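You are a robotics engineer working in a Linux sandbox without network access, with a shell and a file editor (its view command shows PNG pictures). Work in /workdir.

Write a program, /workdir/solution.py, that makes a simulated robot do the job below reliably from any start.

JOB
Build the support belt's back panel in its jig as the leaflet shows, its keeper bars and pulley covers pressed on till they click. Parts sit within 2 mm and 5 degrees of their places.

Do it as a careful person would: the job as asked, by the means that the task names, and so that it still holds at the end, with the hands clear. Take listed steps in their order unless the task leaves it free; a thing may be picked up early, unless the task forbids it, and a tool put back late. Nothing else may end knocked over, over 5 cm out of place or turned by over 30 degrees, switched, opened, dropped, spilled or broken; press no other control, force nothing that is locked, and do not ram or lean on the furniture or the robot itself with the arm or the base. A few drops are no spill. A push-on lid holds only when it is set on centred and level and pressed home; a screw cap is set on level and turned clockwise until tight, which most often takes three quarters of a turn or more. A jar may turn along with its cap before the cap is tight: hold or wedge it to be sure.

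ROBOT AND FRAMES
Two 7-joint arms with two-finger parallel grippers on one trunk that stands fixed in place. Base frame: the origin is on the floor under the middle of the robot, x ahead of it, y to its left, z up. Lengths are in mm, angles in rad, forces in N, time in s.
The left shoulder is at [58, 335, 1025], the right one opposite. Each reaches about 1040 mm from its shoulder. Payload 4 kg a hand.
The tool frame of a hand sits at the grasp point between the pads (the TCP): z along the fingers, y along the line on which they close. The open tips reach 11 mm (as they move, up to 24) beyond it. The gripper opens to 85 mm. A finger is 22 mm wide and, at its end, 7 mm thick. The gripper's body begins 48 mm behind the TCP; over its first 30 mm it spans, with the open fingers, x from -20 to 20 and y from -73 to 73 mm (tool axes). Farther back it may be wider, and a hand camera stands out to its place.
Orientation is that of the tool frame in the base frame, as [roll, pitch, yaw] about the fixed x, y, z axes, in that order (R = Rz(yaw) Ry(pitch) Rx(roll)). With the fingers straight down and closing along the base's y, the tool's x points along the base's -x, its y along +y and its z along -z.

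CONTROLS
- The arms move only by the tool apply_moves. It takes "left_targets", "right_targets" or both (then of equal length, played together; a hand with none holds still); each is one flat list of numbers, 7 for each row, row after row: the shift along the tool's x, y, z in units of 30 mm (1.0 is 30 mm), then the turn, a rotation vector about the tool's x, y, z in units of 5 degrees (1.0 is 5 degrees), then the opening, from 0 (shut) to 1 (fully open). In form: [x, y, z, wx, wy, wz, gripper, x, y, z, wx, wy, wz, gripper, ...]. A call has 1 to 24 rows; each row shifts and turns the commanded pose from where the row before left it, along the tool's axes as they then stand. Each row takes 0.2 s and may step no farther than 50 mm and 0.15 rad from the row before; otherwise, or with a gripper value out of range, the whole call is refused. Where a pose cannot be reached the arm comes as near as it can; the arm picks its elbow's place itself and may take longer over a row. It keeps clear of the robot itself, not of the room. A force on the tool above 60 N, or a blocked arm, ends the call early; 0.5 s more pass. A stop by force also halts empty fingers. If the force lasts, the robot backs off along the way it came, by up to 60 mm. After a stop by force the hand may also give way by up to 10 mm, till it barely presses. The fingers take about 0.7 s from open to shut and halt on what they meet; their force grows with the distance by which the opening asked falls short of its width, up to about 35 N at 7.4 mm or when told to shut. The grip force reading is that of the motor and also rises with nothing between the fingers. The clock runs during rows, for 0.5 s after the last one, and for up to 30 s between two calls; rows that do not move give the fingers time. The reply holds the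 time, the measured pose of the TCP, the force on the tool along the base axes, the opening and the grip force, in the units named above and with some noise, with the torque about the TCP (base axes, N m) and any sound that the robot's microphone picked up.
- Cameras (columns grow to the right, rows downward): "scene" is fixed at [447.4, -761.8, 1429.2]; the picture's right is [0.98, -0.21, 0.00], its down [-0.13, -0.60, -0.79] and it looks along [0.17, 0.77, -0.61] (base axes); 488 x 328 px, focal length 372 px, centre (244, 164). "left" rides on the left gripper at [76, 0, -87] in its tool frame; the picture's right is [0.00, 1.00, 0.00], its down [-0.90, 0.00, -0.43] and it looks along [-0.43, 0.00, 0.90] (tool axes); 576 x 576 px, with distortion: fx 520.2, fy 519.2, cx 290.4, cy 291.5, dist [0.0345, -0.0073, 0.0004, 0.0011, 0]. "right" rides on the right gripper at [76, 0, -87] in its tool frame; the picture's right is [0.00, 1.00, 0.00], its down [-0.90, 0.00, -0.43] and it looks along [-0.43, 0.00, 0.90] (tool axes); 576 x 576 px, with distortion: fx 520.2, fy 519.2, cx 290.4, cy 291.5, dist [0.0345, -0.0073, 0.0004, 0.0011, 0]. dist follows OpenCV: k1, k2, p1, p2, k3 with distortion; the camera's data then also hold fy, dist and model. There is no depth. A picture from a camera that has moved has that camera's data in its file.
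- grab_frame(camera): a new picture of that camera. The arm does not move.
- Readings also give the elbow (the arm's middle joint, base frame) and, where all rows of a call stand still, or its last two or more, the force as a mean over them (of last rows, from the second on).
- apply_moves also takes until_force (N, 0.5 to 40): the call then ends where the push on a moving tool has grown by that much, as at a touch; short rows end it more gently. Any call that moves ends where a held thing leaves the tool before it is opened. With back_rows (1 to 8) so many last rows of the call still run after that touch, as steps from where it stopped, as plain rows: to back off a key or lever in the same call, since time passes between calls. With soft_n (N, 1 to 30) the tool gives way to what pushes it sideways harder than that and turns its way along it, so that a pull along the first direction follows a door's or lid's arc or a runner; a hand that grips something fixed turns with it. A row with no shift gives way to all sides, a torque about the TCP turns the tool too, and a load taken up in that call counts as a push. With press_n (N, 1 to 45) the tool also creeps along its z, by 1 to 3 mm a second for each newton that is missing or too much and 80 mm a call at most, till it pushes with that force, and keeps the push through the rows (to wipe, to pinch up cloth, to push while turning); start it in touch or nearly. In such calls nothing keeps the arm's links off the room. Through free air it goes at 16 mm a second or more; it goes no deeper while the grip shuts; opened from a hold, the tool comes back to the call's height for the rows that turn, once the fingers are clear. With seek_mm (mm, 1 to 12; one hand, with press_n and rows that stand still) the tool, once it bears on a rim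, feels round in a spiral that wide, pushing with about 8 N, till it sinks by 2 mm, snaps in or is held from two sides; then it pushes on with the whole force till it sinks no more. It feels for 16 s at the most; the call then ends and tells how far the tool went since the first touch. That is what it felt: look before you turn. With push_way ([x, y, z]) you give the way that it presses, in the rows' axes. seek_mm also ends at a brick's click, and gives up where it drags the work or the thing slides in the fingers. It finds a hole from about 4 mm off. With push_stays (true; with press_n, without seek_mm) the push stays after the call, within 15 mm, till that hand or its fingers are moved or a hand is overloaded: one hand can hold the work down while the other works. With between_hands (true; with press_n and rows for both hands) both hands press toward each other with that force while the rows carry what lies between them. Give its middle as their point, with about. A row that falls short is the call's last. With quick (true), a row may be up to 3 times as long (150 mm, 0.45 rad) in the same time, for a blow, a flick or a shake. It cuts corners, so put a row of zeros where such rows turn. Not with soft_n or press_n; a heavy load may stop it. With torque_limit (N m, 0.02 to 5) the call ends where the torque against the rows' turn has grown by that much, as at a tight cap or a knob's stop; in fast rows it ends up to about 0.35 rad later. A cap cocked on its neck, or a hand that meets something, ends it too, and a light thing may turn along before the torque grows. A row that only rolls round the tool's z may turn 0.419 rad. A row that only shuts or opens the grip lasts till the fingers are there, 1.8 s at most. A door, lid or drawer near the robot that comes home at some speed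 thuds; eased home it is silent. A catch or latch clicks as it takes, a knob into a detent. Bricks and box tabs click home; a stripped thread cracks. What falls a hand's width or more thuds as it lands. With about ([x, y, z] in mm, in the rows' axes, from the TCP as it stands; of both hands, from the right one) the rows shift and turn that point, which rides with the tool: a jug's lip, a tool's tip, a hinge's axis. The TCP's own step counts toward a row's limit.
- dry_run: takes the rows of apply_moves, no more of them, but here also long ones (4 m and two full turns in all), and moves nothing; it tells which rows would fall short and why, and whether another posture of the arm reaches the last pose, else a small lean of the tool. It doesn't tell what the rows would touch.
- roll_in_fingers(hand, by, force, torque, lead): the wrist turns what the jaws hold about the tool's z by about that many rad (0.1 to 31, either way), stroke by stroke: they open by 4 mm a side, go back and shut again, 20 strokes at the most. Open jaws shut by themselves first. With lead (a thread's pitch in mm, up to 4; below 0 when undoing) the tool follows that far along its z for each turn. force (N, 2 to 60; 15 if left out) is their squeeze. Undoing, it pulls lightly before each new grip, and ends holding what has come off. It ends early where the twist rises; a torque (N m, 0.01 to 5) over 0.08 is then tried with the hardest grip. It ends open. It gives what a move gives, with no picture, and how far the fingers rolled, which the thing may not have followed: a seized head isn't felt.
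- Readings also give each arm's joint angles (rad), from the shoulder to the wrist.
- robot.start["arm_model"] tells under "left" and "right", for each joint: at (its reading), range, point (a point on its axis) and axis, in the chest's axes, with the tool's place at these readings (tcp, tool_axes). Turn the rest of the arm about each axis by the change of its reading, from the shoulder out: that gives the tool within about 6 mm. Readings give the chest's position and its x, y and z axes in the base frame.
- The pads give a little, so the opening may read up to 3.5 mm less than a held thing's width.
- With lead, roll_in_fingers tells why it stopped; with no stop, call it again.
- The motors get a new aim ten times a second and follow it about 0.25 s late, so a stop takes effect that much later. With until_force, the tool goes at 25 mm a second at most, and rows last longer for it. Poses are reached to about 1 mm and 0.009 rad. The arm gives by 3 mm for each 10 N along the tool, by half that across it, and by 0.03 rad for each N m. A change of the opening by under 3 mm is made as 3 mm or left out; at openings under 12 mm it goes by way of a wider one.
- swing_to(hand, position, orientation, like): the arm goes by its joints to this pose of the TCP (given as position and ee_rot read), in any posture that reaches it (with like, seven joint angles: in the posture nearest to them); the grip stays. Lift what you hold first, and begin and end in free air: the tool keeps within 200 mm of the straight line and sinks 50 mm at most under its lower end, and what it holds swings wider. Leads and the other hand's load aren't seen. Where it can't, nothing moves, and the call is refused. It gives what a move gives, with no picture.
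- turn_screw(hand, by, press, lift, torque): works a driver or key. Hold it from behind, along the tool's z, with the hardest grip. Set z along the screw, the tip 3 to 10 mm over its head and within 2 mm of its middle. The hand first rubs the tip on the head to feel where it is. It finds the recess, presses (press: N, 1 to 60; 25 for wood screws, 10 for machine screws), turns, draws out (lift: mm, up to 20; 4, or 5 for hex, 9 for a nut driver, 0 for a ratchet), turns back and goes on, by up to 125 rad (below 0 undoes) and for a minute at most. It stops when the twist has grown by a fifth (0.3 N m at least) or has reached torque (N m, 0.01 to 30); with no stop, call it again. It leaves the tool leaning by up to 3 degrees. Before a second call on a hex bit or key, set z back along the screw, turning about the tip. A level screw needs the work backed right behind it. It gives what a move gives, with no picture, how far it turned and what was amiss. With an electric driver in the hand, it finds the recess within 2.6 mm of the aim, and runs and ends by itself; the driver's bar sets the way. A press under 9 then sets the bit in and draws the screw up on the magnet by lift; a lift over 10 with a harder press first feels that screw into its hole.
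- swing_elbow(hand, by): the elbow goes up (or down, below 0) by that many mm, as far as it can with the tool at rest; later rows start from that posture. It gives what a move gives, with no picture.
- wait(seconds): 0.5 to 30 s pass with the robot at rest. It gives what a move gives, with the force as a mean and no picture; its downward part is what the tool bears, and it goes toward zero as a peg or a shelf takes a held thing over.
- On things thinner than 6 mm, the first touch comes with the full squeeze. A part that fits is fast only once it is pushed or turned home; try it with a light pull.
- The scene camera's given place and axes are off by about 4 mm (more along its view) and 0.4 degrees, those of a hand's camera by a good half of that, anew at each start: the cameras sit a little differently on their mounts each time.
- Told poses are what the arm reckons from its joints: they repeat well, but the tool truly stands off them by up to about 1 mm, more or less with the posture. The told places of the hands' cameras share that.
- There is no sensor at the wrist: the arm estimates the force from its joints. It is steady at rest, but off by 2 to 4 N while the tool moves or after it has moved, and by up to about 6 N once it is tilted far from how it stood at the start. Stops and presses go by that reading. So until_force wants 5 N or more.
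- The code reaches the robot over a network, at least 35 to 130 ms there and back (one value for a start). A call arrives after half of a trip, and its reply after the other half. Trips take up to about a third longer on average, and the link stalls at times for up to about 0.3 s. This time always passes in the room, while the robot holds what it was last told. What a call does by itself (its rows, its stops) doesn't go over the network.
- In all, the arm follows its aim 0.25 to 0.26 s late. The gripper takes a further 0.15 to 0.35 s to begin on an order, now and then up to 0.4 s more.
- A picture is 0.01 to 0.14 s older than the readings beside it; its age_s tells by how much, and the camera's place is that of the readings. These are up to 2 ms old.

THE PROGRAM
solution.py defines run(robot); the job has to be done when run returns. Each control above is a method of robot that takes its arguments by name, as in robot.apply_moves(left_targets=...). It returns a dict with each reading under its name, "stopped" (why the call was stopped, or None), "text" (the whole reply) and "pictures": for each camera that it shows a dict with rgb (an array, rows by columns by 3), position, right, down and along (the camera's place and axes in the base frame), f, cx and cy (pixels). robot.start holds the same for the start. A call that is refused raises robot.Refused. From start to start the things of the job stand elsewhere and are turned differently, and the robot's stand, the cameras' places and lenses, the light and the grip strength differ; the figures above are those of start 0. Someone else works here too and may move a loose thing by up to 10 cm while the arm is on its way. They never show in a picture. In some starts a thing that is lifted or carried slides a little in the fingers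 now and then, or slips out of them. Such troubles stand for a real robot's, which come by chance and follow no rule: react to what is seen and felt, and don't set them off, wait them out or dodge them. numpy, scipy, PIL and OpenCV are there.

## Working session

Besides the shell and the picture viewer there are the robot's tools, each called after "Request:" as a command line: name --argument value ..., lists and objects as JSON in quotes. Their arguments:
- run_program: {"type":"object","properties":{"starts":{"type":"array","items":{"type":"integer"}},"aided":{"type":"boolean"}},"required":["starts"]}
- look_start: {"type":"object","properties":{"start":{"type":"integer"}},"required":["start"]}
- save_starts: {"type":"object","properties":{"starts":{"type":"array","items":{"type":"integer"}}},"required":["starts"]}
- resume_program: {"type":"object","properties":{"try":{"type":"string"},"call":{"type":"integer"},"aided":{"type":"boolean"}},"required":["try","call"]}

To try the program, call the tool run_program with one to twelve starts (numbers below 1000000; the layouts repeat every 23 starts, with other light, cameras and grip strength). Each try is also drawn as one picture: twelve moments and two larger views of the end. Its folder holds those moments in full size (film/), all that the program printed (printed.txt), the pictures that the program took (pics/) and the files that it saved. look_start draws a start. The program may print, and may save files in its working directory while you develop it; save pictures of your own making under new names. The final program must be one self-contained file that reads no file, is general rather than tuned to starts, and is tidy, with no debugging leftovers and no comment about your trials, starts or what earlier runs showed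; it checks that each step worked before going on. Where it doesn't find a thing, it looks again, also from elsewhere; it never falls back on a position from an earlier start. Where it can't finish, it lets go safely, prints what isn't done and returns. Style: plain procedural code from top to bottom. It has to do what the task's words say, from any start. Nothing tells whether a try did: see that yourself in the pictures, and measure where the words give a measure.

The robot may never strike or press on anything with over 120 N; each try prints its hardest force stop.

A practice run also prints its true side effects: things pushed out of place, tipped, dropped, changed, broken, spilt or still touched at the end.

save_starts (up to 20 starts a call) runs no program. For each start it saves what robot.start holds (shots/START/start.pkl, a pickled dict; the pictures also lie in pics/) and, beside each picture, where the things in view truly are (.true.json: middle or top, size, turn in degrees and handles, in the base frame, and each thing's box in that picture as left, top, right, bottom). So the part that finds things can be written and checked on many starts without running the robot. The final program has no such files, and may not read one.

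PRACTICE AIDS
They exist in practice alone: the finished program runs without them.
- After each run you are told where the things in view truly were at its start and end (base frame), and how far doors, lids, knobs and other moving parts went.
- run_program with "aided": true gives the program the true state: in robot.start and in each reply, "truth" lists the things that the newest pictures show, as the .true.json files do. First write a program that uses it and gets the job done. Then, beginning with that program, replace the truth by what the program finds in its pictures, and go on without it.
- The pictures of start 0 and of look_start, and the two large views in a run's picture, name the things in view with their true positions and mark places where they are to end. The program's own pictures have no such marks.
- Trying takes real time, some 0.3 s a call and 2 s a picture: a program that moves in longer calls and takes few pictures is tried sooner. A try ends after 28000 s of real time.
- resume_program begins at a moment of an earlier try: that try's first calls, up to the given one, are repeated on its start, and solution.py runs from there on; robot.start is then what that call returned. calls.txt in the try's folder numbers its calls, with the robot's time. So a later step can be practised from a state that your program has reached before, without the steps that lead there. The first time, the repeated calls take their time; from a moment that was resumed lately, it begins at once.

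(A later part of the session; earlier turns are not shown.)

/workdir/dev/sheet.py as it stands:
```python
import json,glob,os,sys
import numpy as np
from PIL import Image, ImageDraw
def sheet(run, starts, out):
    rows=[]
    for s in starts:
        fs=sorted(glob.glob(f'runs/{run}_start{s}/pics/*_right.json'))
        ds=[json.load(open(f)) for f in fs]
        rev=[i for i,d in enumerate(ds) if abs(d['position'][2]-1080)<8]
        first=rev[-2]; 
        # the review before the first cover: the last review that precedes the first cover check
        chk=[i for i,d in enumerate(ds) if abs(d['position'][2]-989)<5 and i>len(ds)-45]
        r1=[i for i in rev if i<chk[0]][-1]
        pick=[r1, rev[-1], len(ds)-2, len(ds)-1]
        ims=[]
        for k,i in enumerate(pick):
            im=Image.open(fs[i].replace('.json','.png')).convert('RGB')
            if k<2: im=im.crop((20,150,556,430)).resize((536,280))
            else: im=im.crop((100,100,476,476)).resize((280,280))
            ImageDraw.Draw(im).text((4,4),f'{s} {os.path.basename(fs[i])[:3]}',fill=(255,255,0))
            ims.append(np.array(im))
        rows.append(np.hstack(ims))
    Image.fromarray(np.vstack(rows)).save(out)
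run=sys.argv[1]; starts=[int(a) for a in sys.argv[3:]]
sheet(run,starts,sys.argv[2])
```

Request:
run_program --starts '[412,413,414,415,416,417,418,419,420,421,422]'

```text
start 412: the program ran to its end; ended at 624 s after 413 calls; force stops 0; side effects: none; picture: runs/042_start412/film.png
truly, at the start (base frame, mm): wide stay middle [635.0, 385.0, 755.0], turned -90.0 degrees; wide stay middle [635.0, 277.0, 755.0], turned -90.0 degrees; narrow stay middle [635.0, 331.0, 755.0], turned -90.0 degrees; narrow stay middle [606.0, 200.0, 755.0], turned -104.0 degrees; lace pulley middle [811.0, -196.0, 752.0], turned -149.0 degrees; lace pulley middle [610.0, -273.0, 752.0], turned -13.0 degrees; lace pulley middle [726.0, -188.0, 752.0], turned 159.0 degrees; lace pulley middle [573.0, -326.0, 752.0], turned -126.0 degrees; keeper bar middle [779.0, 215.0, 752.0], turned 168.0 degrees; pulley cover middle [547.0, -219.0, 752.0], turned 99.0 degrees; keeper bar middle [723.0, 425.0, 750.0], turned -178.0 degrees; pulley cover middle [819.0, -319.0, 752.0], turned 154.0 degrees; pulley board middle [690.0, -280.0, 744.0], turned -90.0 degrees; back shell middle [720.0, 5.0, 760.0], turned -90.0 degrees; panel jig middle [720.0, 5.0, 748.0], turned -90.0 degrees; stay board middle [690.0, 305.0, 744.0], turned -90.0 degrees
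truly, at the end (base frame, mm): wide stay middle [719.0, 23.0, 761.0], turned -90.0 degrees; wide stay middle [720.0, -15.0, 761.0], turned -90.0 degrees; narrow stay middle [719.0, 58.0, 761.0], turned -90.0 degrees; narrow stay middle [720.0, -50.0, 761.0], turned -90.0 degrees; keeper bar middle [650.0, 4.0, 763.0], turned 90.0 degrees; pulley cover middle [719.0, 112.0, 769.0], turned 90.0 degrees; keeper bar middle [788.0, 4.0, 763.0], turned 90.0 degrees; pulley cover middle [719.0, -104.0, 769.0], turned 90.0 degrees; stay board middle [690.0, 305.0, 744.0], turned -90.0 degrees; pulley board middle [690.0, -280.0, 744.0], turned -90.0 degrees
Trying again: the pulley no longer lies where it did.
The back panel is built.

start 413: the program ran to its end; ended at 571 s after 374 calls; force stops 0; side effects: none; picture: runs/042_start413/film.png
truly, at the start (base frame, mm): wide stay middle [653.0, 284.0, 755.0], turned -63.0 degrees; wide stay middle [596.0, 159.0, 755.0], turned 85.0 degrees; narrow stay middle [629.0, 219.0, 755.0], turned -91.0 degrees; narrow stay middle [627.0, 113.0, 755.0], turned -91.0 degrees; lace pulley middle [804.0, -426.0, 752.0], turned 177.0 degrees; lace pulley middle [576.0, -406.0, 752.0], turned 176.0 degrees; lace pulley middle [585.0, -321.0, 752.0], turned 39.0 degrees; lace pulley middle [634.0, -335.0, 752.0], turned -31.0 degrees; keeper bar middle [748.0, 191.0, 752.0], turned -91.0 degrees; pulley cover middle [776.0, -322.0, 752.0], turned -132.0 degrees; keeper bar middle [813.0, 271.0, 752.0], turned -102.0 degrees; pulley cover middle [732.0, -432.0, 752.0], turned 10.0 degrees; back shell middle [720.0, -95.0, 760.0], turned -90.0 degrees; panel jig middle [720.0, -95.0, 748.0], turned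 -90.0 degrees; pulley board middle [676.0, -406.0, 744.0], turned -83.0 degrees; stay board middle [683.0, 192.0, 744.0], turned -91.0 degrees
truly, at the end (base frame, mm): wide stay middle [719.0, -77.0, 761.0], turned -90.0 degrees; wide stay middle [719.0, -115.0, 761.0], turned 90.0 degrees; narrow stay middle [720.0, -41.0, 761.0], turned -90.0 degrees; narrow stay middle [719.0, -150.0, 761.0], turned -90.0 degrees; keeper bar middle [788.0, -96.0, 763.0], turned -90.0 degrees; pulley cover middle [719.0, -204.0, 769.0], turned -90.0 degrees; keeper bar middle [650.0, -96.0, 763.0], turned 90.0 degrees; pulley cover middle [719.0, 12.0, 769.0], turned 90.0 degrees; pulley board middle [676.0, -406.0, 744.0], turned -83.0 degrees; stay board middle [683.0, 192.0, 744.0], turned -91.0 degrees
The back panel is built.

start 414: the program ran to its end; ended at 624 s after 415 calls; force stops 0; side effects: none; picture: runs/042_start414/film.png
truly, at the start (base frame, mm): wide stay middle [621.0, 396.0, 755.0], turned -86.0 degrees; wide stay middle [615.0, 310.0, 755.0], turned -87.0 degrees; narrow stay middle [612.0, 364.0, 755.0], turned -87.0 degrees; narrow stay middle [618.0, 258.0, 755.0], turned -87.0 degrees; lace pulley middle [763.0, -177.0, 751.0], turned -161.0 degrees; lace pulley middle [577.0, -254.0, 752.0], turned -136.0 degrees; lace pulley middle [595.0, -308.0, 752.0], turned -139.0 degrees; lace pulley middle [574.0, -183.0, 752.0], turned 64.0 degrees; keeper bar middle [733.0, 345.0, 752.0], turned -87.0 degrees; pulley cover middle [674.0, -248.0, 752.0], turned -79.0 degrees; keeper bar middle [811.0, 409.0, 752.0], turned 109.0 degrees; pulley cover middle [743.0, -334.0, 752.0], turned 145.0 degrees; pulley board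 middle [690.0, -280.0, 744.0], turned -90.0 degrees; back shell middle [720.0, 5.0, 760.0], turned -90.0 degrees; panel jig middle [720.0, 5.0, 748.0], turned -90.0 degrees; stay board middle [668.0, 341.0, 744.0], turned -87.0 degrees
truly, at the end (base frame, mm): wide stay middle [720.0, 23.0, 761.0], turned -90.0 degrees; wide stay middle [719.0, -15.0, 761.0], turned -90.0 degrees; narrow stay middle [720.0, 59.0, 761.0], turned -90.0 degrees; narrow stay middle [720.0, -50.0, 761.0], turned -90.0 degrees; lace pulley middle [698.0, -104.0, 759.0], turned 144.0 degrees; keeper bar middle [788.0, 4.0, 763.0], turned -90.0 degrees; pulley cover middle [719.0, 112.0, 769.0], turned -90.0 degrees; keeper bar middle [650.0, 4.0, 763.0], turned 90.0 degrees; pulley cover middle [719.0, -104.0, 769.0], turned 90.0 degrees; stay board middle [668.0, 341.0, 744.0], turned -87.0 degrees; pulley board middle [690.0, -280.0, 744.0], turned -90.0 degrees
The narrow stay does not sit right; taking it again.
The back panel is built.

start 415: the program ran to its end; ended at 674 s after 442 calls; force stops 0; side effects: none; picture: runs/042_start415/film.png
truly, at the start (base frame, mm): wide stay middle [658.0, 386.0, 755.0], turned -81.0 degrees; wide stay middle [676.0, 280.0, 755.0], turned -81.0 degrees; narrow stay middle [667.0, 333.0, 755.0], turned -81.0 degrees; narrow stay middle [684.0, 229.0, 755.0], turned -81.0 degrees; lace pulley middle [746.0, -244.0, 752.0], turned -23.0 degrees; lace pulley middle [633.0, -245.0, 752.0], turned 118.0 degrees; lace pulley middle [665.0, -301.0, 752.0], turned 42.0 degrees; lace pulley middle [609.0, -167.0, 750.0], turned 98.0 degrees; keeper bar middle [791.0, 355.0, 752.0], turned -100.0 degrees; pulley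 cover middle [765.0, -197.0, 752.0], turned -100.0 degrees; keeper bar middle [868.0, 398.0, 752.0], turned 87.0 degrees; pulley cover middle [719.0, -320.0, 752.0], turned -2.0 degrees; pulley board middle [736.0, -287.0, 744.0], turned -99.0 degrees
truly, at the end (base frame, mm): wide stay middle [770.0, 24.0, 761.0], turned -90.0 degrees; wide stay middle [769.0, -15.0, 761.0], turned -90.0 degrees; narrow stay middle [770.0, 59.0, 761.0], turned -90.0 degrees; narrow stay middle [770.0, -50.0, 761.0], turned -90.0 degrees; keeper bar middle [838.0, 5.0, 763.0], turned 90.0 degrees; keeper bar middle [700.0, 5.0, 763.0], turned -90.0 degrees; pulley cover middle [769.0, 113.0, 769.0], turned -90.0 degrees; stay board middle [725.0, 316.0, 744.0], turned -81.0 degrees; pulley board middle [736.0, -287.0, 744.0], turned -99.0 degrees
Trying again: the narrow stay is not between the fingers.
Trying again: the keeper bar is not between the fingers.
The back panel is built.

start 416: the program ran to its end; ended at 629 s after 396 calls; force stops 0; side effects: none; picture: runs/042_start416/film.png
truly, at the start (base frame, mm): wide stay middle [605.0, 304.0, 755.0], turned -85.0 degrees; wide stay middle [633.0, 207.0, 755.0], turned -86.0 degrees; narrow stay middle [609.0, 250.0, 755.0], turned -85.0 degrees; narrow stay middle [618.0, 145.0, 755.0], turned -85.0 degrees; lace pulley middle [596.0, -400.0, 752.0], turned -38.0 degrees; lace pulley middle [563.0, -265.0, 748.0], turned 163.0 degrees; lace pulley middle [540.0, -327.0, 751.0], turned 83.0 degrees; keeper bar middle [731.0, 234.0, 752.0], turned -85.0 degrees; pulley cover middle [782.0, -320.0, 752.0], turned -65.0 degrees; keeper bar middle [810.0, 241.0, 752.0], turned -86.0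 degrees; pulley cover middle [804.0, -416.0, 752.0], turned -164.0 degrees; back shell middle [720.0, -95.0, 760.0], turned -90.0 degrees; panel jig middle [720.0, -95.0, 748.0], turned -90.0 degrees; pulley board middle [682.0, -379.0, 744.0], turned -91.0 degrees; stay board middle [666.0, 229.0, 744.0], turned -85.0 degrees
truly, at the end (base frame, mm): wide stay middle [720.0, -77.0, 761.0], turned -90.0 degrees; wide stay middle [719.0, -115.0, 761.0], turned -90.0 degrees; narrow stay middle [719.0, -42.0, 761.0], turned -90.0 degrees; narrow stay middle [719.0, -150.0, 761.0], turned -90.0 degrees; keeper bar middle [788.0, -96.0, 763.0], turned -90.0 degrees; pulley cover middle [719.0, 12.0, 769.0], turned -90.0 degrees; keeper bar middle [650.0, -96.0, 763.0], turned -90.0 degrees; pulley cover middle [719.0, -204.0, 769.0], turned -91.0 degrees; pulley board middle [682.0, -379.0, 744.0], turned -91.0 degrees; stay board middle [666.0, 229.0, 744.0], turned -85.0 degrees
Trying again: the narrow stay is not between the fingers.
The back panel is built.

start 417: the program ran to its end; ended at 632 s after 421 calls; force stops 0; side effects: none; picture: runs/042_start417/film.png
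truly, at the start (base frame, mm): wide stay middle [631.0, 337.0, 755.0], turned -84.0 degrees; wide stay middle [642.0, 230.0, 755.0], turned -84.0 degrees; narrow stay middle [636.0, 283.0, 755.0], turned -84.0 degrees; narrow stay middle [613.0, 164.0, 755.0], turned -73.0 degrees; lace pulley middle [535.0, -216.0, 744.0], turned -158.0 degrees; lace pulley middle [545.0, -283.0, 750.0], turned 91.0 degrees; lace pulley middle [749.0, -362.0, 752.0], turned 3.0 degrees; lace pulley middle [558.0, -370.0, 752.0], turned 127.0 degrees; keeper bar middle [758.0, 270.0, 752.0], turned -84.0 degrees; pulley cover middle [729.0, -284.0, 752.0], turned 77.0 degrees; keeper bar middle [843.0, 306.0, 752.0], turned -66.0 degrees; pulley cover middle [817.0, -309.0, 752.0], turned -154.0 degrees; pulley board middle [690.0, -330.0, 744.0], turned -90.0 degrees; back shell middle [720.0, -45.0, 760.0], turned -90.0 degrees; panel jig middle [720.0, -45.0, 748.0], turned -90.0 degrees; stay board middle [694.0, 263.0, 744.0], turned -84.0 degrees
truly, at the end (base frame, mm): wide stay middle [720.0, -26.0, 761.0], turned -90.0 degrees; wide stay middle [719.0, -64.0, 761.0], turned -90.0 degrees; narrow stay middle [719.0, 8.0, 761.0], turned -90.0 degrees; narrow stay middle [719.0, -99.0, 761.0], turned -90.0 degrees; keeper bar middle [788.0, -45.0, 763.0], turned -90.0 degrees; pulley cover middle [719.0, 63.0, 769.0], turned 90.0 degrees; keeper bar middle [650.0, -45.0, 763.0], turned -90.0 degrees; pulley cover middle [719.0, -153.0, 769.0], turned -90.0 degrees; pulley board middle [690.0, -330.0, 744.0], turned -90.0 degrees; stay board middle [694.0, 263.0, 744.0], turned -84.0 degrees
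The back panel is built.

start 418: the program ran to its end; ended at 625 s after 419 calls; force stops 0; side effects: none; picture: runs/042_start418/film.png
truly, at the start (base frame, mm): wide stay middle [621.0, 351.0, 755.0], turned -90.0 degrees; wide stay middle [621.0, 243.0, 755.0], turned -90.0 degrees; narrow stay middle [621.0, 297.0, 755.0], turned -90.0 degrees; narrow stay middle [627.0, 209.0, 755.0], turned 86.0 degrees; lace pulley middle [678.0, -322.0, 752.0], turned 22.0 degrees; lace pulley middle [563.0, -312.0, 752.0], turned -34.0 degrees; lace pulley middle [708.0, -232.0, 752.0], turned -68.0 degrees; lace pulley middle [554.0, -382.0, 752.0], turned 67.0 degrees; keeper bar middle [761.0, 284.0, 752.0], turned 79.0 degrees; pulley cover middle [790.0, -280.0, 752.0], turned -143.0 degrees; keeper bar middle [840.0, 342.0, 744.0], turned -90.0 degrees; pulley cover middle [801.0, -378.0, 752.0], turned 87.0 degrees; pulley board middle [692.0, -332.0, 744.0], turned -88.0 degrees; back shell middle [720.0, -45.0, 760.0], turned -90.0 degrees; panel jig middle [720.0, -45.0, 748.0], turned -90.0 degrees; stay board middle [676.0, 271.0, 744.0], turned -90.0 degrees
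truly, at the end (base frame, mm): wide stay middle [720.0, -26.0, 761.0], turned -90.0 degrees; wide stay middle [719.0, -64.0, 761.0], turned -90.0 degrees; narrow stay middle [719.0, 8.0, 761.0], turned -90.0 degrees; narrow stay middle [719.0, -99.0, 761.0], turned 90.0 degrees; keeper bar middle [788.0, -45.0, 763.0], turned -90.0 degrees; pulley cover middle [719.0, 63.0, 769.0], turned -90.0 degrees; keeper bar middle [650.0, -45.0, 763.0], turned -90.0 degrees; pulley board middle [692.0, -332.0, 744.0], turned -88.0 degrees; stay board middle [676.0, 271.0, 744.0], turned -90.0 degrees
The back panel is built.

start 419: the program ran to its end; ended at 607 s after 403 calls; force stops 0; side effects: none; picture: runs/042_start419/film.png
truly, at the start (base frame, mm): wide stay middle [646.0, 451.0, 755.0], turned -89.0 degrees; wide stay middle [648.0, 344.0, 755.0], turned -89.0 degrees; narrow stay middle [647.0, 398.0, 755.0], turned -89.0 degrees; narrow stay middle [650.0, 292.0, 755.0], turned -89.0 degrees; lace pulley middle [646.0, -189.0, 752.0], turned -51.0 degrees; lace pulley middle [630.0, -235.0, 752.0], turned -168.0 degrees; lace pulley middle [676.0, -258.0, 752.0], turned -123.0 degrees; lace pulley middle [589.0, -273.0, 752.0], turned 60.0 degrees; keeper bar middle [768.0, 375.0, 752.0], turned -89.0 degrees; pulley cover middle [793.0, -188.0, 752.0], turned -107.0 degrees; keeper bar middle [820.0, 376.0, 752.0], turned -89.0 degrees; pulley cover middle [781.0, -282.0, 752.0], turned 9.0 degrees
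truly, at the end (base frame, mm): wide stay middle [719.0, 73.0, 761.0], turned -90.0 degrees; wide stay middle [719.0, 35.0, 761.0], turned -90.0 degrees; narrow stay middle [720.0, 108.0, 761.0], turned -90.0 degrees; narrow stay middle [719.0, 0.0, 761.0], turned -90.0 degrees; keeper bar middle [788.0, 54.0, 763.0], turned 90.0 degrees; pulley cover middle [719.0, -54.0, 769.0], turned -91.0 degrees; keeper bar middle [650.0, 54.0, 763.0], turned 90.0 degrees; pulley cover middle [719.0, 162.0, 769.0], turned 90.0 degrees; stay board middle [703.0, 373.0, 744.0], turned -89.0 degrees; pulley board middle [693.0, -259.0, 744.0], turned -85.0 degrees
The back panel is built.

start 420: the program ran to its end; ended at 574 s after 377 calls; force stops 0; side effects: none; picture: runs/042_start420/film.png
truly, at the start (base frame, mm): wide stay middle [612.0, 300.0, 755.0], turned -80.0 degrees; wide stay middle [630.0, 193.0, 755.0], turned -80.0 degrees; narrow stay middle [621.0, 246.0, 755.0], turned -80.0 degrees; narrow stay middle [638.0, 142.0, 755.0], turned -80.0 degrees; lace pulley middle [594.0, -363.0, 752.0], turned -102.0 degrees; lace pulley middle [614.0, -308.0, 752.0], turned 144.0 degrees; lace pulley middle [780.0, -295.0, 752.0], turned 64.0 degrees; lace pulley middle [656.0, -278.0, 750.0], turned 162.0 degrees; keeper bar middle [743.0, 241.0, 752.0], turned -80.0 degrees; pulley cover middle [815.0, -432.0, 752.0], turned -155.0 degrees; keeper bar middle [790.0, 321.0, 752.0], turned 119.0 degrees; pulley cover middle [711.0, -401.0, 752.0], turned 93.0 degrees; stay board middle [679.0, 230.0, 744.0], turned -80.0 degrees; pulley board middle [696.0, -384.0, 744.0], turned -91.0 degrees; back shell middle [720.0, -95.0,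 760.0], turned -90.0 degrees; panel jig middle [720.0, -95.0, 748.0], turned -90.0 degrees
truly, at the end (base frame, mm): wide stay middle [719.0, -77.0, 761.0], turned -90.0 degrees; wide stay middle [719.0, -115.0, 761.0], turned -90.0 degrees; narrow stay middle [719.0, -41.0, 761.0], turned -90.0 degrees; narrow stay middle [719.0, -150.0, 761.0], turned -90.0 degrees; keeper bar middle [788.0, -95.0, 763.0], turned -90.0 degrees; pulley cover middle [719.0, -203.0, 769.0], turned -90.0 degrees; keeper bar middle [650.0, -95.0, 763.0], turned 90.0 degrees; pulley cover middle [719.0, 13.0, 769.0], turned 90.0 degrees; pulley board middle [696.0, -384.0, 744.0], turned -91.0 degrees; stay board middle [679.0, 230.0, 744.0], turned -80.0 degrees
The back panel is built.

start 421: the program ran to its end; ended at 720 s after 453 calls; force stops 0; side effects: none; picture: runs/042_start421/film.png
truly, at the start (base frame, mm): wide stay middle [632.0, 357.0, 755.0], turned -84.0 degrees; wide stay middle [644.0, 250.0, 755.0], turned -84.0 degrees; narrow stay middle [638.0, 304.0, 755.0], turned -84.0 degrees; narrow stay middle [649.0, 198.0, 755.0], turned -84.0 degrees; lace pulley middle [705.0, -233.0, 752.0], turned -79.0 degrees; lace pulley middle [563.0, -384.0, 752.0], turned 104.0 degrees; lace pulley middle [546.0, -249.0, 751.0], turned 101.0 degrees; lace pulley middle [715.0, -384.0, 752.0], turned -138.0 degrees; keeper bar middle [760.0, 291.0, 752.0], turned -84.0 degrees; pulley cover middle [810.0, -283.0, 752.0], turned -32.0 degrees; keeper bar middle [805.0, 333.0, 752.0], turned 107.0 degrees; pulley cover middle [638.0, -278.0, 752.0], turned -141.0 degrees; stay board middle [696.0, 284.0, 744.0], turned -84.0 degrees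; back shell middle [720.0, -45.0, 760.0], turned -90.0 degrees; panel jig middle [720.0, -45.0, 748.0], turned -90.0 degrees
truly, at the end (base frame, mm): wide stay middle [720.0, -27.0, 761.0], turned -90.0 degrees; wide stay middle [720.0, -64.0, 761.0], turned -90.0 degrees; narrow stay middle [719.0, 8.0, 761.0], turned -90.0 degrees; narrow stay middle [719.0, -100.0, 761.0], turned -90.0 degrees; lace pulley middle [742.0, -154.0, 759.0], turned -79.0 degrees; keeper bar middle [788.0, -46.0, 763.0], turned -90.0 degrees; pulley cover middle [719.0, -154.0, 769.0], turned -90.0 degrees; keeper bar middle [650.0, -46.0, 763.0], turned 90.0 degrees; pulley cover middle [719.0, 62.0, 769.0], turned -90.0 degrees; pulley board middle [690.0, -330.0, 744.0], turned -90.0 degrees; stay board middle [696.0, 284.0, 744.0], turned -84.0 degrees
The narrow stay does not sit right; taking it again.
The back panel is built.

start 422: the program ran to its end; ended at 626 s after 399 calls; force stops 0; side effects: none; picture: runs/042_start422/film.png
truly, at the start (base frame, mm): wide stay middle [632.0, 280.0, 755.0], turned -88.0 degrees; wide stay middle [636.0, 172.0, 755.0], turned -88.0 degrees; narrow stay middle [634.0, 226.0, 755.0], turned -88.0 degrees; narrow stay middle [638.0, 120.0, 755.0], turned -88.0 degrees; lace pulley middle [819.0, -362.0, 752.0], turned -13.0 degrees; lace pulley middle [692.0, -329.0, 752.0], turned 27.0 degrees; lace pulley middle [677.0, -431.0, 752.0], turned -88.0 degrees; lace pulley middle [602.0, -329.0, 752.0], turned 43.0 degrees; keeper bar middle [760.0, 180.0, 752.0], turned -75.0 degrees; pulley cover middle [747.0, -427.0, 752.0], turned 74.0 degrees; keeper bar middle [532.0, 231.0, 749.0], turned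 -88.0 degrees; pulley cover middle [546.0, -296.0, 750.0], turned -179.0 degrees; stay board middle [690.0, 202.0, 744.0], turned -88.0 degrees; back shell middle [720.0, -95.0, 760.0], turned -90.0 degrees
truly, at the end (base frame, mm): wide stay middle [719.0, -77.0, 761.0], turned -90.0 degrees; wide stay middle [720.0, -114.0, 761.0], turned -90.0 degrees; narrow stay middle [719.0, -42.0, 761.0], turned -90.0 degrees; narrow stay middle [719.0, -149.0, 761.0], turned -90.0 degrees; keeper bar middle [650.0, -95.0, 763.0], turned -90.0 degrees; pulley cover middle [719.0, -204.0, 769.0], turned 90.0 degrees; keeper bar middle [788.0, -96.0, 763.0], turned -90.0 degrees; pulley cover middle [720.0, 12.0, 769.0], turned 90.0 degrees; pulley board middle [695.0, -391.0, 744.0], turned -88.0 degrees; stay board middle [690.0, 202.0, 744.0], turned -88.0 degrees
The back panel is built.
```

```bash
cd /workdir && python3 dev/sheet.py 042 /tmp/s1.png 412 413 414 415; python3 dev/sheet.py 042 /tmp/s2.png 416 417 418 419; python3 dev/sheet.py 042 /tmp/s3.png 420 421 422
```

```text
(no output)
```

View /tmp/s1.png

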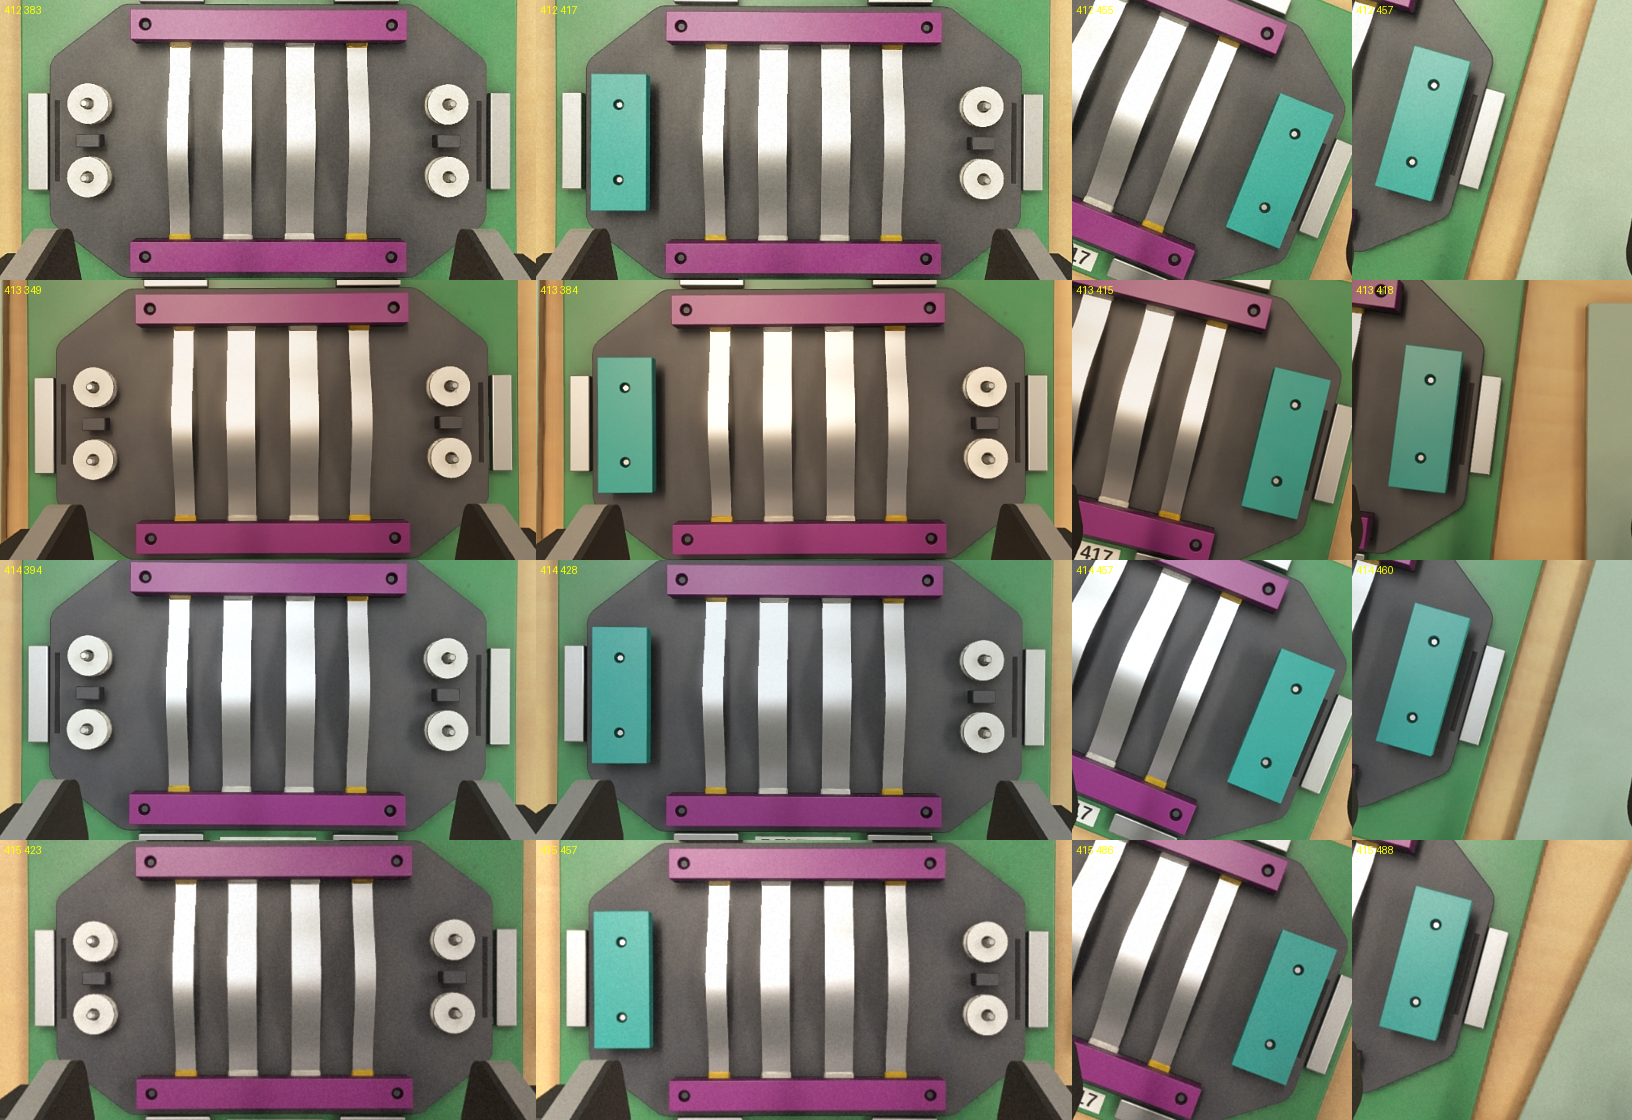

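View /tmp/s2.png

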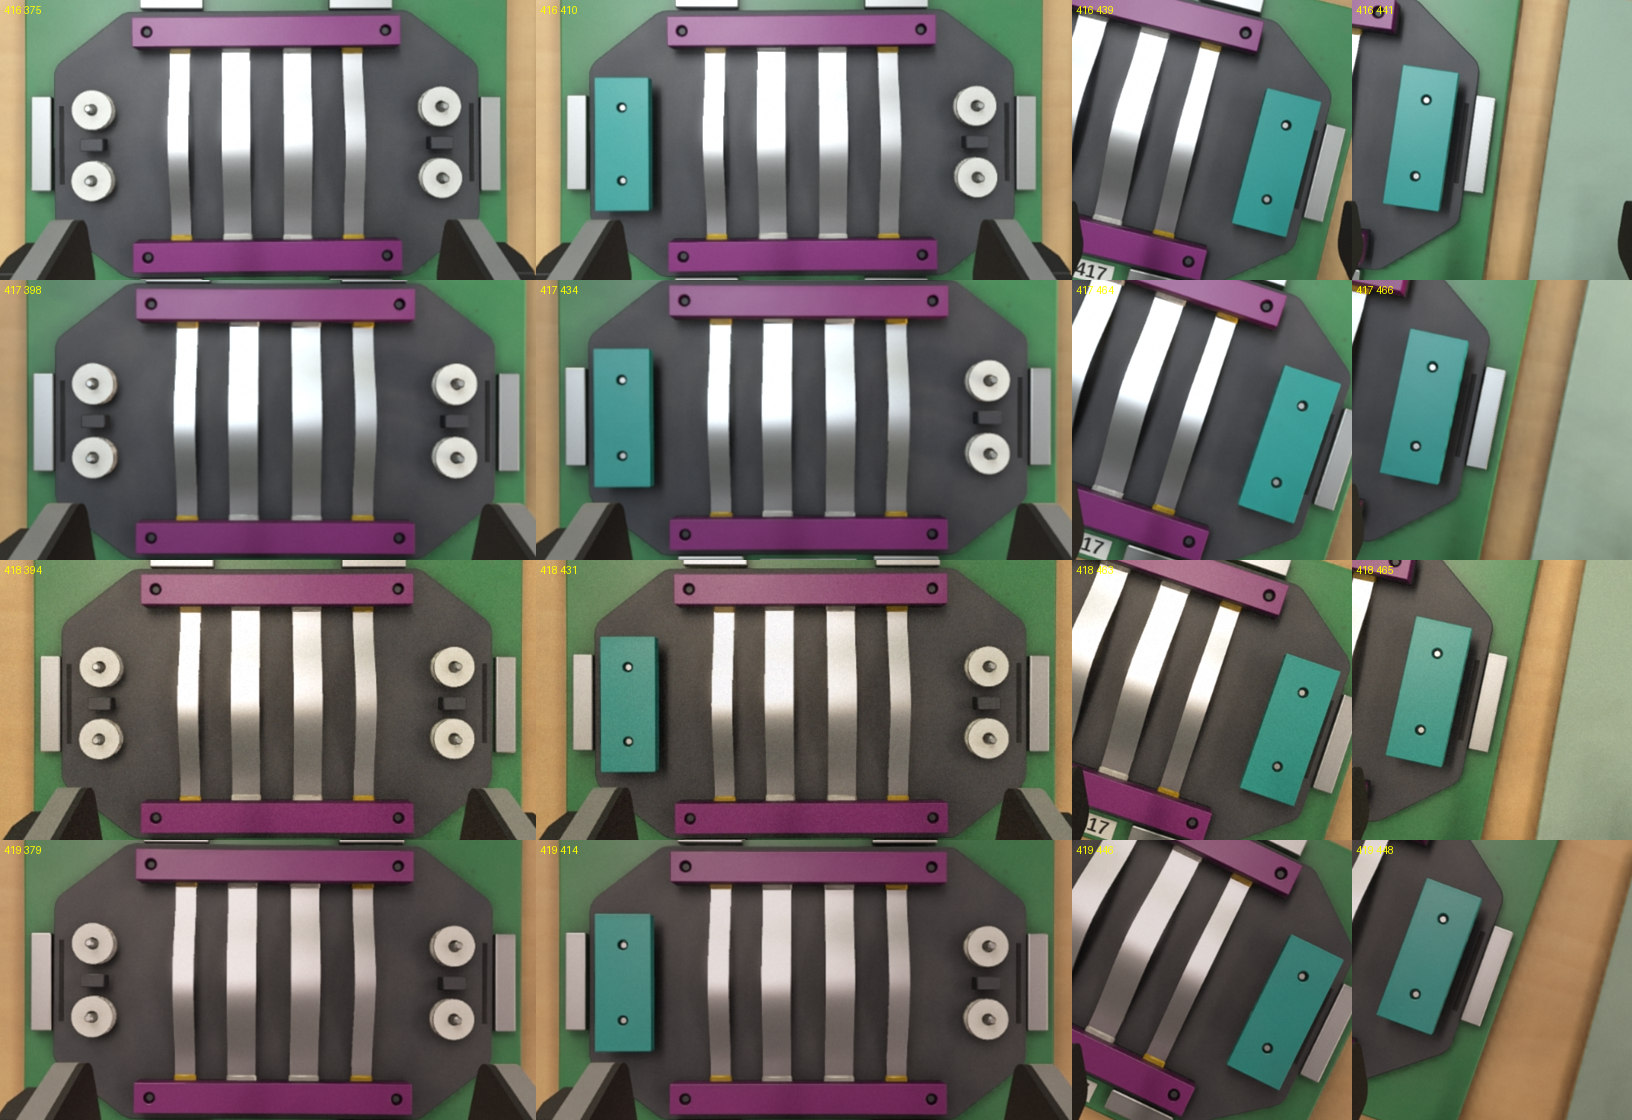

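View /tmp/s3.png

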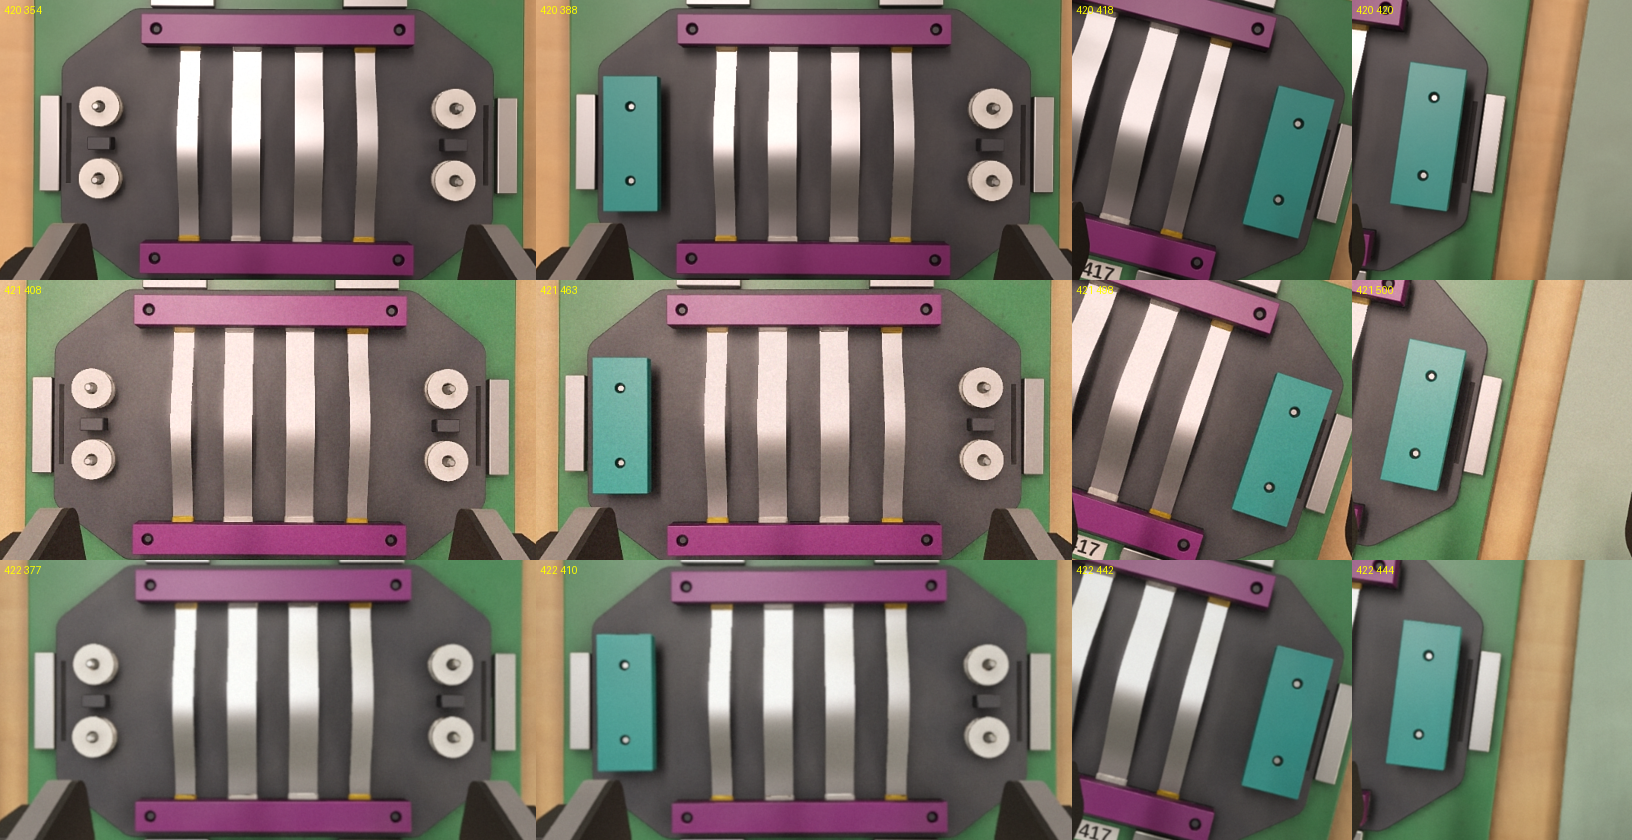

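```bash
cd /workdir && md5sum solution.py runs/041_start400/solution.py runs/042_start422/solution.py && python3 -m py_compile solution.py && grep -nE "open\(|pickle|truth|#DEV|log\(|TRACE|imwrite|\.save\(" solution.py; echo "--- messages"; cat runs/04[12]_start*/printed.txt | sed 's/\.The/.\nThe/g; s/\.Trying/.\nTrying/g' | sort | uniq -c; for k in "not between" "no longer lies" "does not sit"; do echo "$k: $(grep -l "$k" runs/04[12]_start*/printed.txt | wc -l) tries, $(cat runs/04[12]_start*/printed.txt | grep -o "$k" | wc -l) times"; done; echo "--- runs of moves between pictures in the tries with an empty grip"; python3 - <<'E'
import glob
for f in sorted(glob.glob('runs/04[12]_start*/printed.txt')):
    if 'not between' not in open(f).read(): continue
    calls=[l.split() for l in open(f.replace('printed','calls'))]
    out=[];run=[];t=0
    for c in calls:
        dt=float(c[1])-t;t=float(c[1])
        if c[3]=='grab_frame':
            if len(run)>=5 and run[0]<1.3: out.append((c[0],run))
            run=[]
        else: run.append(round(dt,1))
    print(f.split('/')[1]); [print('   ',o) for o in out if len(o[1])>=7]
E
```

```text
64fd1becec83814de20d7dc4fd19a302  solution.py
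64fd1becec83814de20d7dc4fd19a302  runs/041_start400/solution.py
64fd1becec83814de20d7dc4fd19a302  runs/042_start422/solution.py
--- messages
     23 The back panel is built.
      3 The narrow stay does not sit right; taking it again.
      2 Trying again: the cover is not between the fingers.
      2 Trying again: the keeper bar is not between the fingers.
      2 Trying again: the narrow stay is not between the fingers.
      3 Trying again: the narrow stay no longer lies where it did.
      3 Trying again: the pulley is not between the fingers.
      3 Trying again: the pulley no longer lies where it did.
      2 Trying again: the wide stay is not between the fingers.
      2 Trying again: the wide stay no longer lies where it did.
not between: 6 tries, 11 times
no longer lies: 8 tries, 8 times
does not sit: 3 tries, 3 times
--- runs of moves between pictures in the tries with an empty grip
041_start401
    ('60', [1.0, 2.0, 1.8, 1.7, 2.3, 1.6, 1.3, 2.4])
    ('75', [1.0, 1.8, 1.7, 1.8, 2.6, 1.4, 1.4, 2.3])
    ('232', [0.9, 2.0, 1.6, 1.7, 1.9, 1.6, 1.4, 2.6])
041_start405
    ('87', [0.9, 2.0, 1.7, 2.0, 2.9, 1.0, 1.9, 1.5, 1.3, 1.2, 2.7])
    ('249', [1.0, 1.8, 1.7, 2.0, 5.5, 1.0, 1.6, 1.1, 2.6])
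    ('288', [1.0, 1.7, 1.8, 1.7, 3.6, 1.7, 1.2, 2.5])
    ('306', [1.0, 1.7, 1.8, 1.9, 3.1, 1.0, 1.9, 1.6, 1.1, 1.4, 2.3])
    ('323', [1.0, 1.8, 1.7, 1.8, 2.8, 1.5, 1.2, 1.7])
041_start408
    ('373', [1.0, 1.9, 1.8, 1.5, 1.6, 1.1, 2.8])
041_start410
    ('398', [1.0, 1.8, 1.7, 1.4, 1.6, 1.4, 2.8])
042_start415
    ('108', [1.0, 1.7, 1.6, 1.7, 1.4, 1.4, 1.1, 2.4])
    ('203', [1.0, 1.7, 1.7, 1.6, 1.1, 1.4, 3.9])
    ('278', [0.9, 1.8, 1.7, 2.0, 5.4, 1.4, 1.1, 2.0, 1.5, 1.1, 1.4, 2.5])
042_start416
    ('114', [1.1, 1.8, 1.7, 1.8, 1.2, 1.7, 1.6, 2.6])
```

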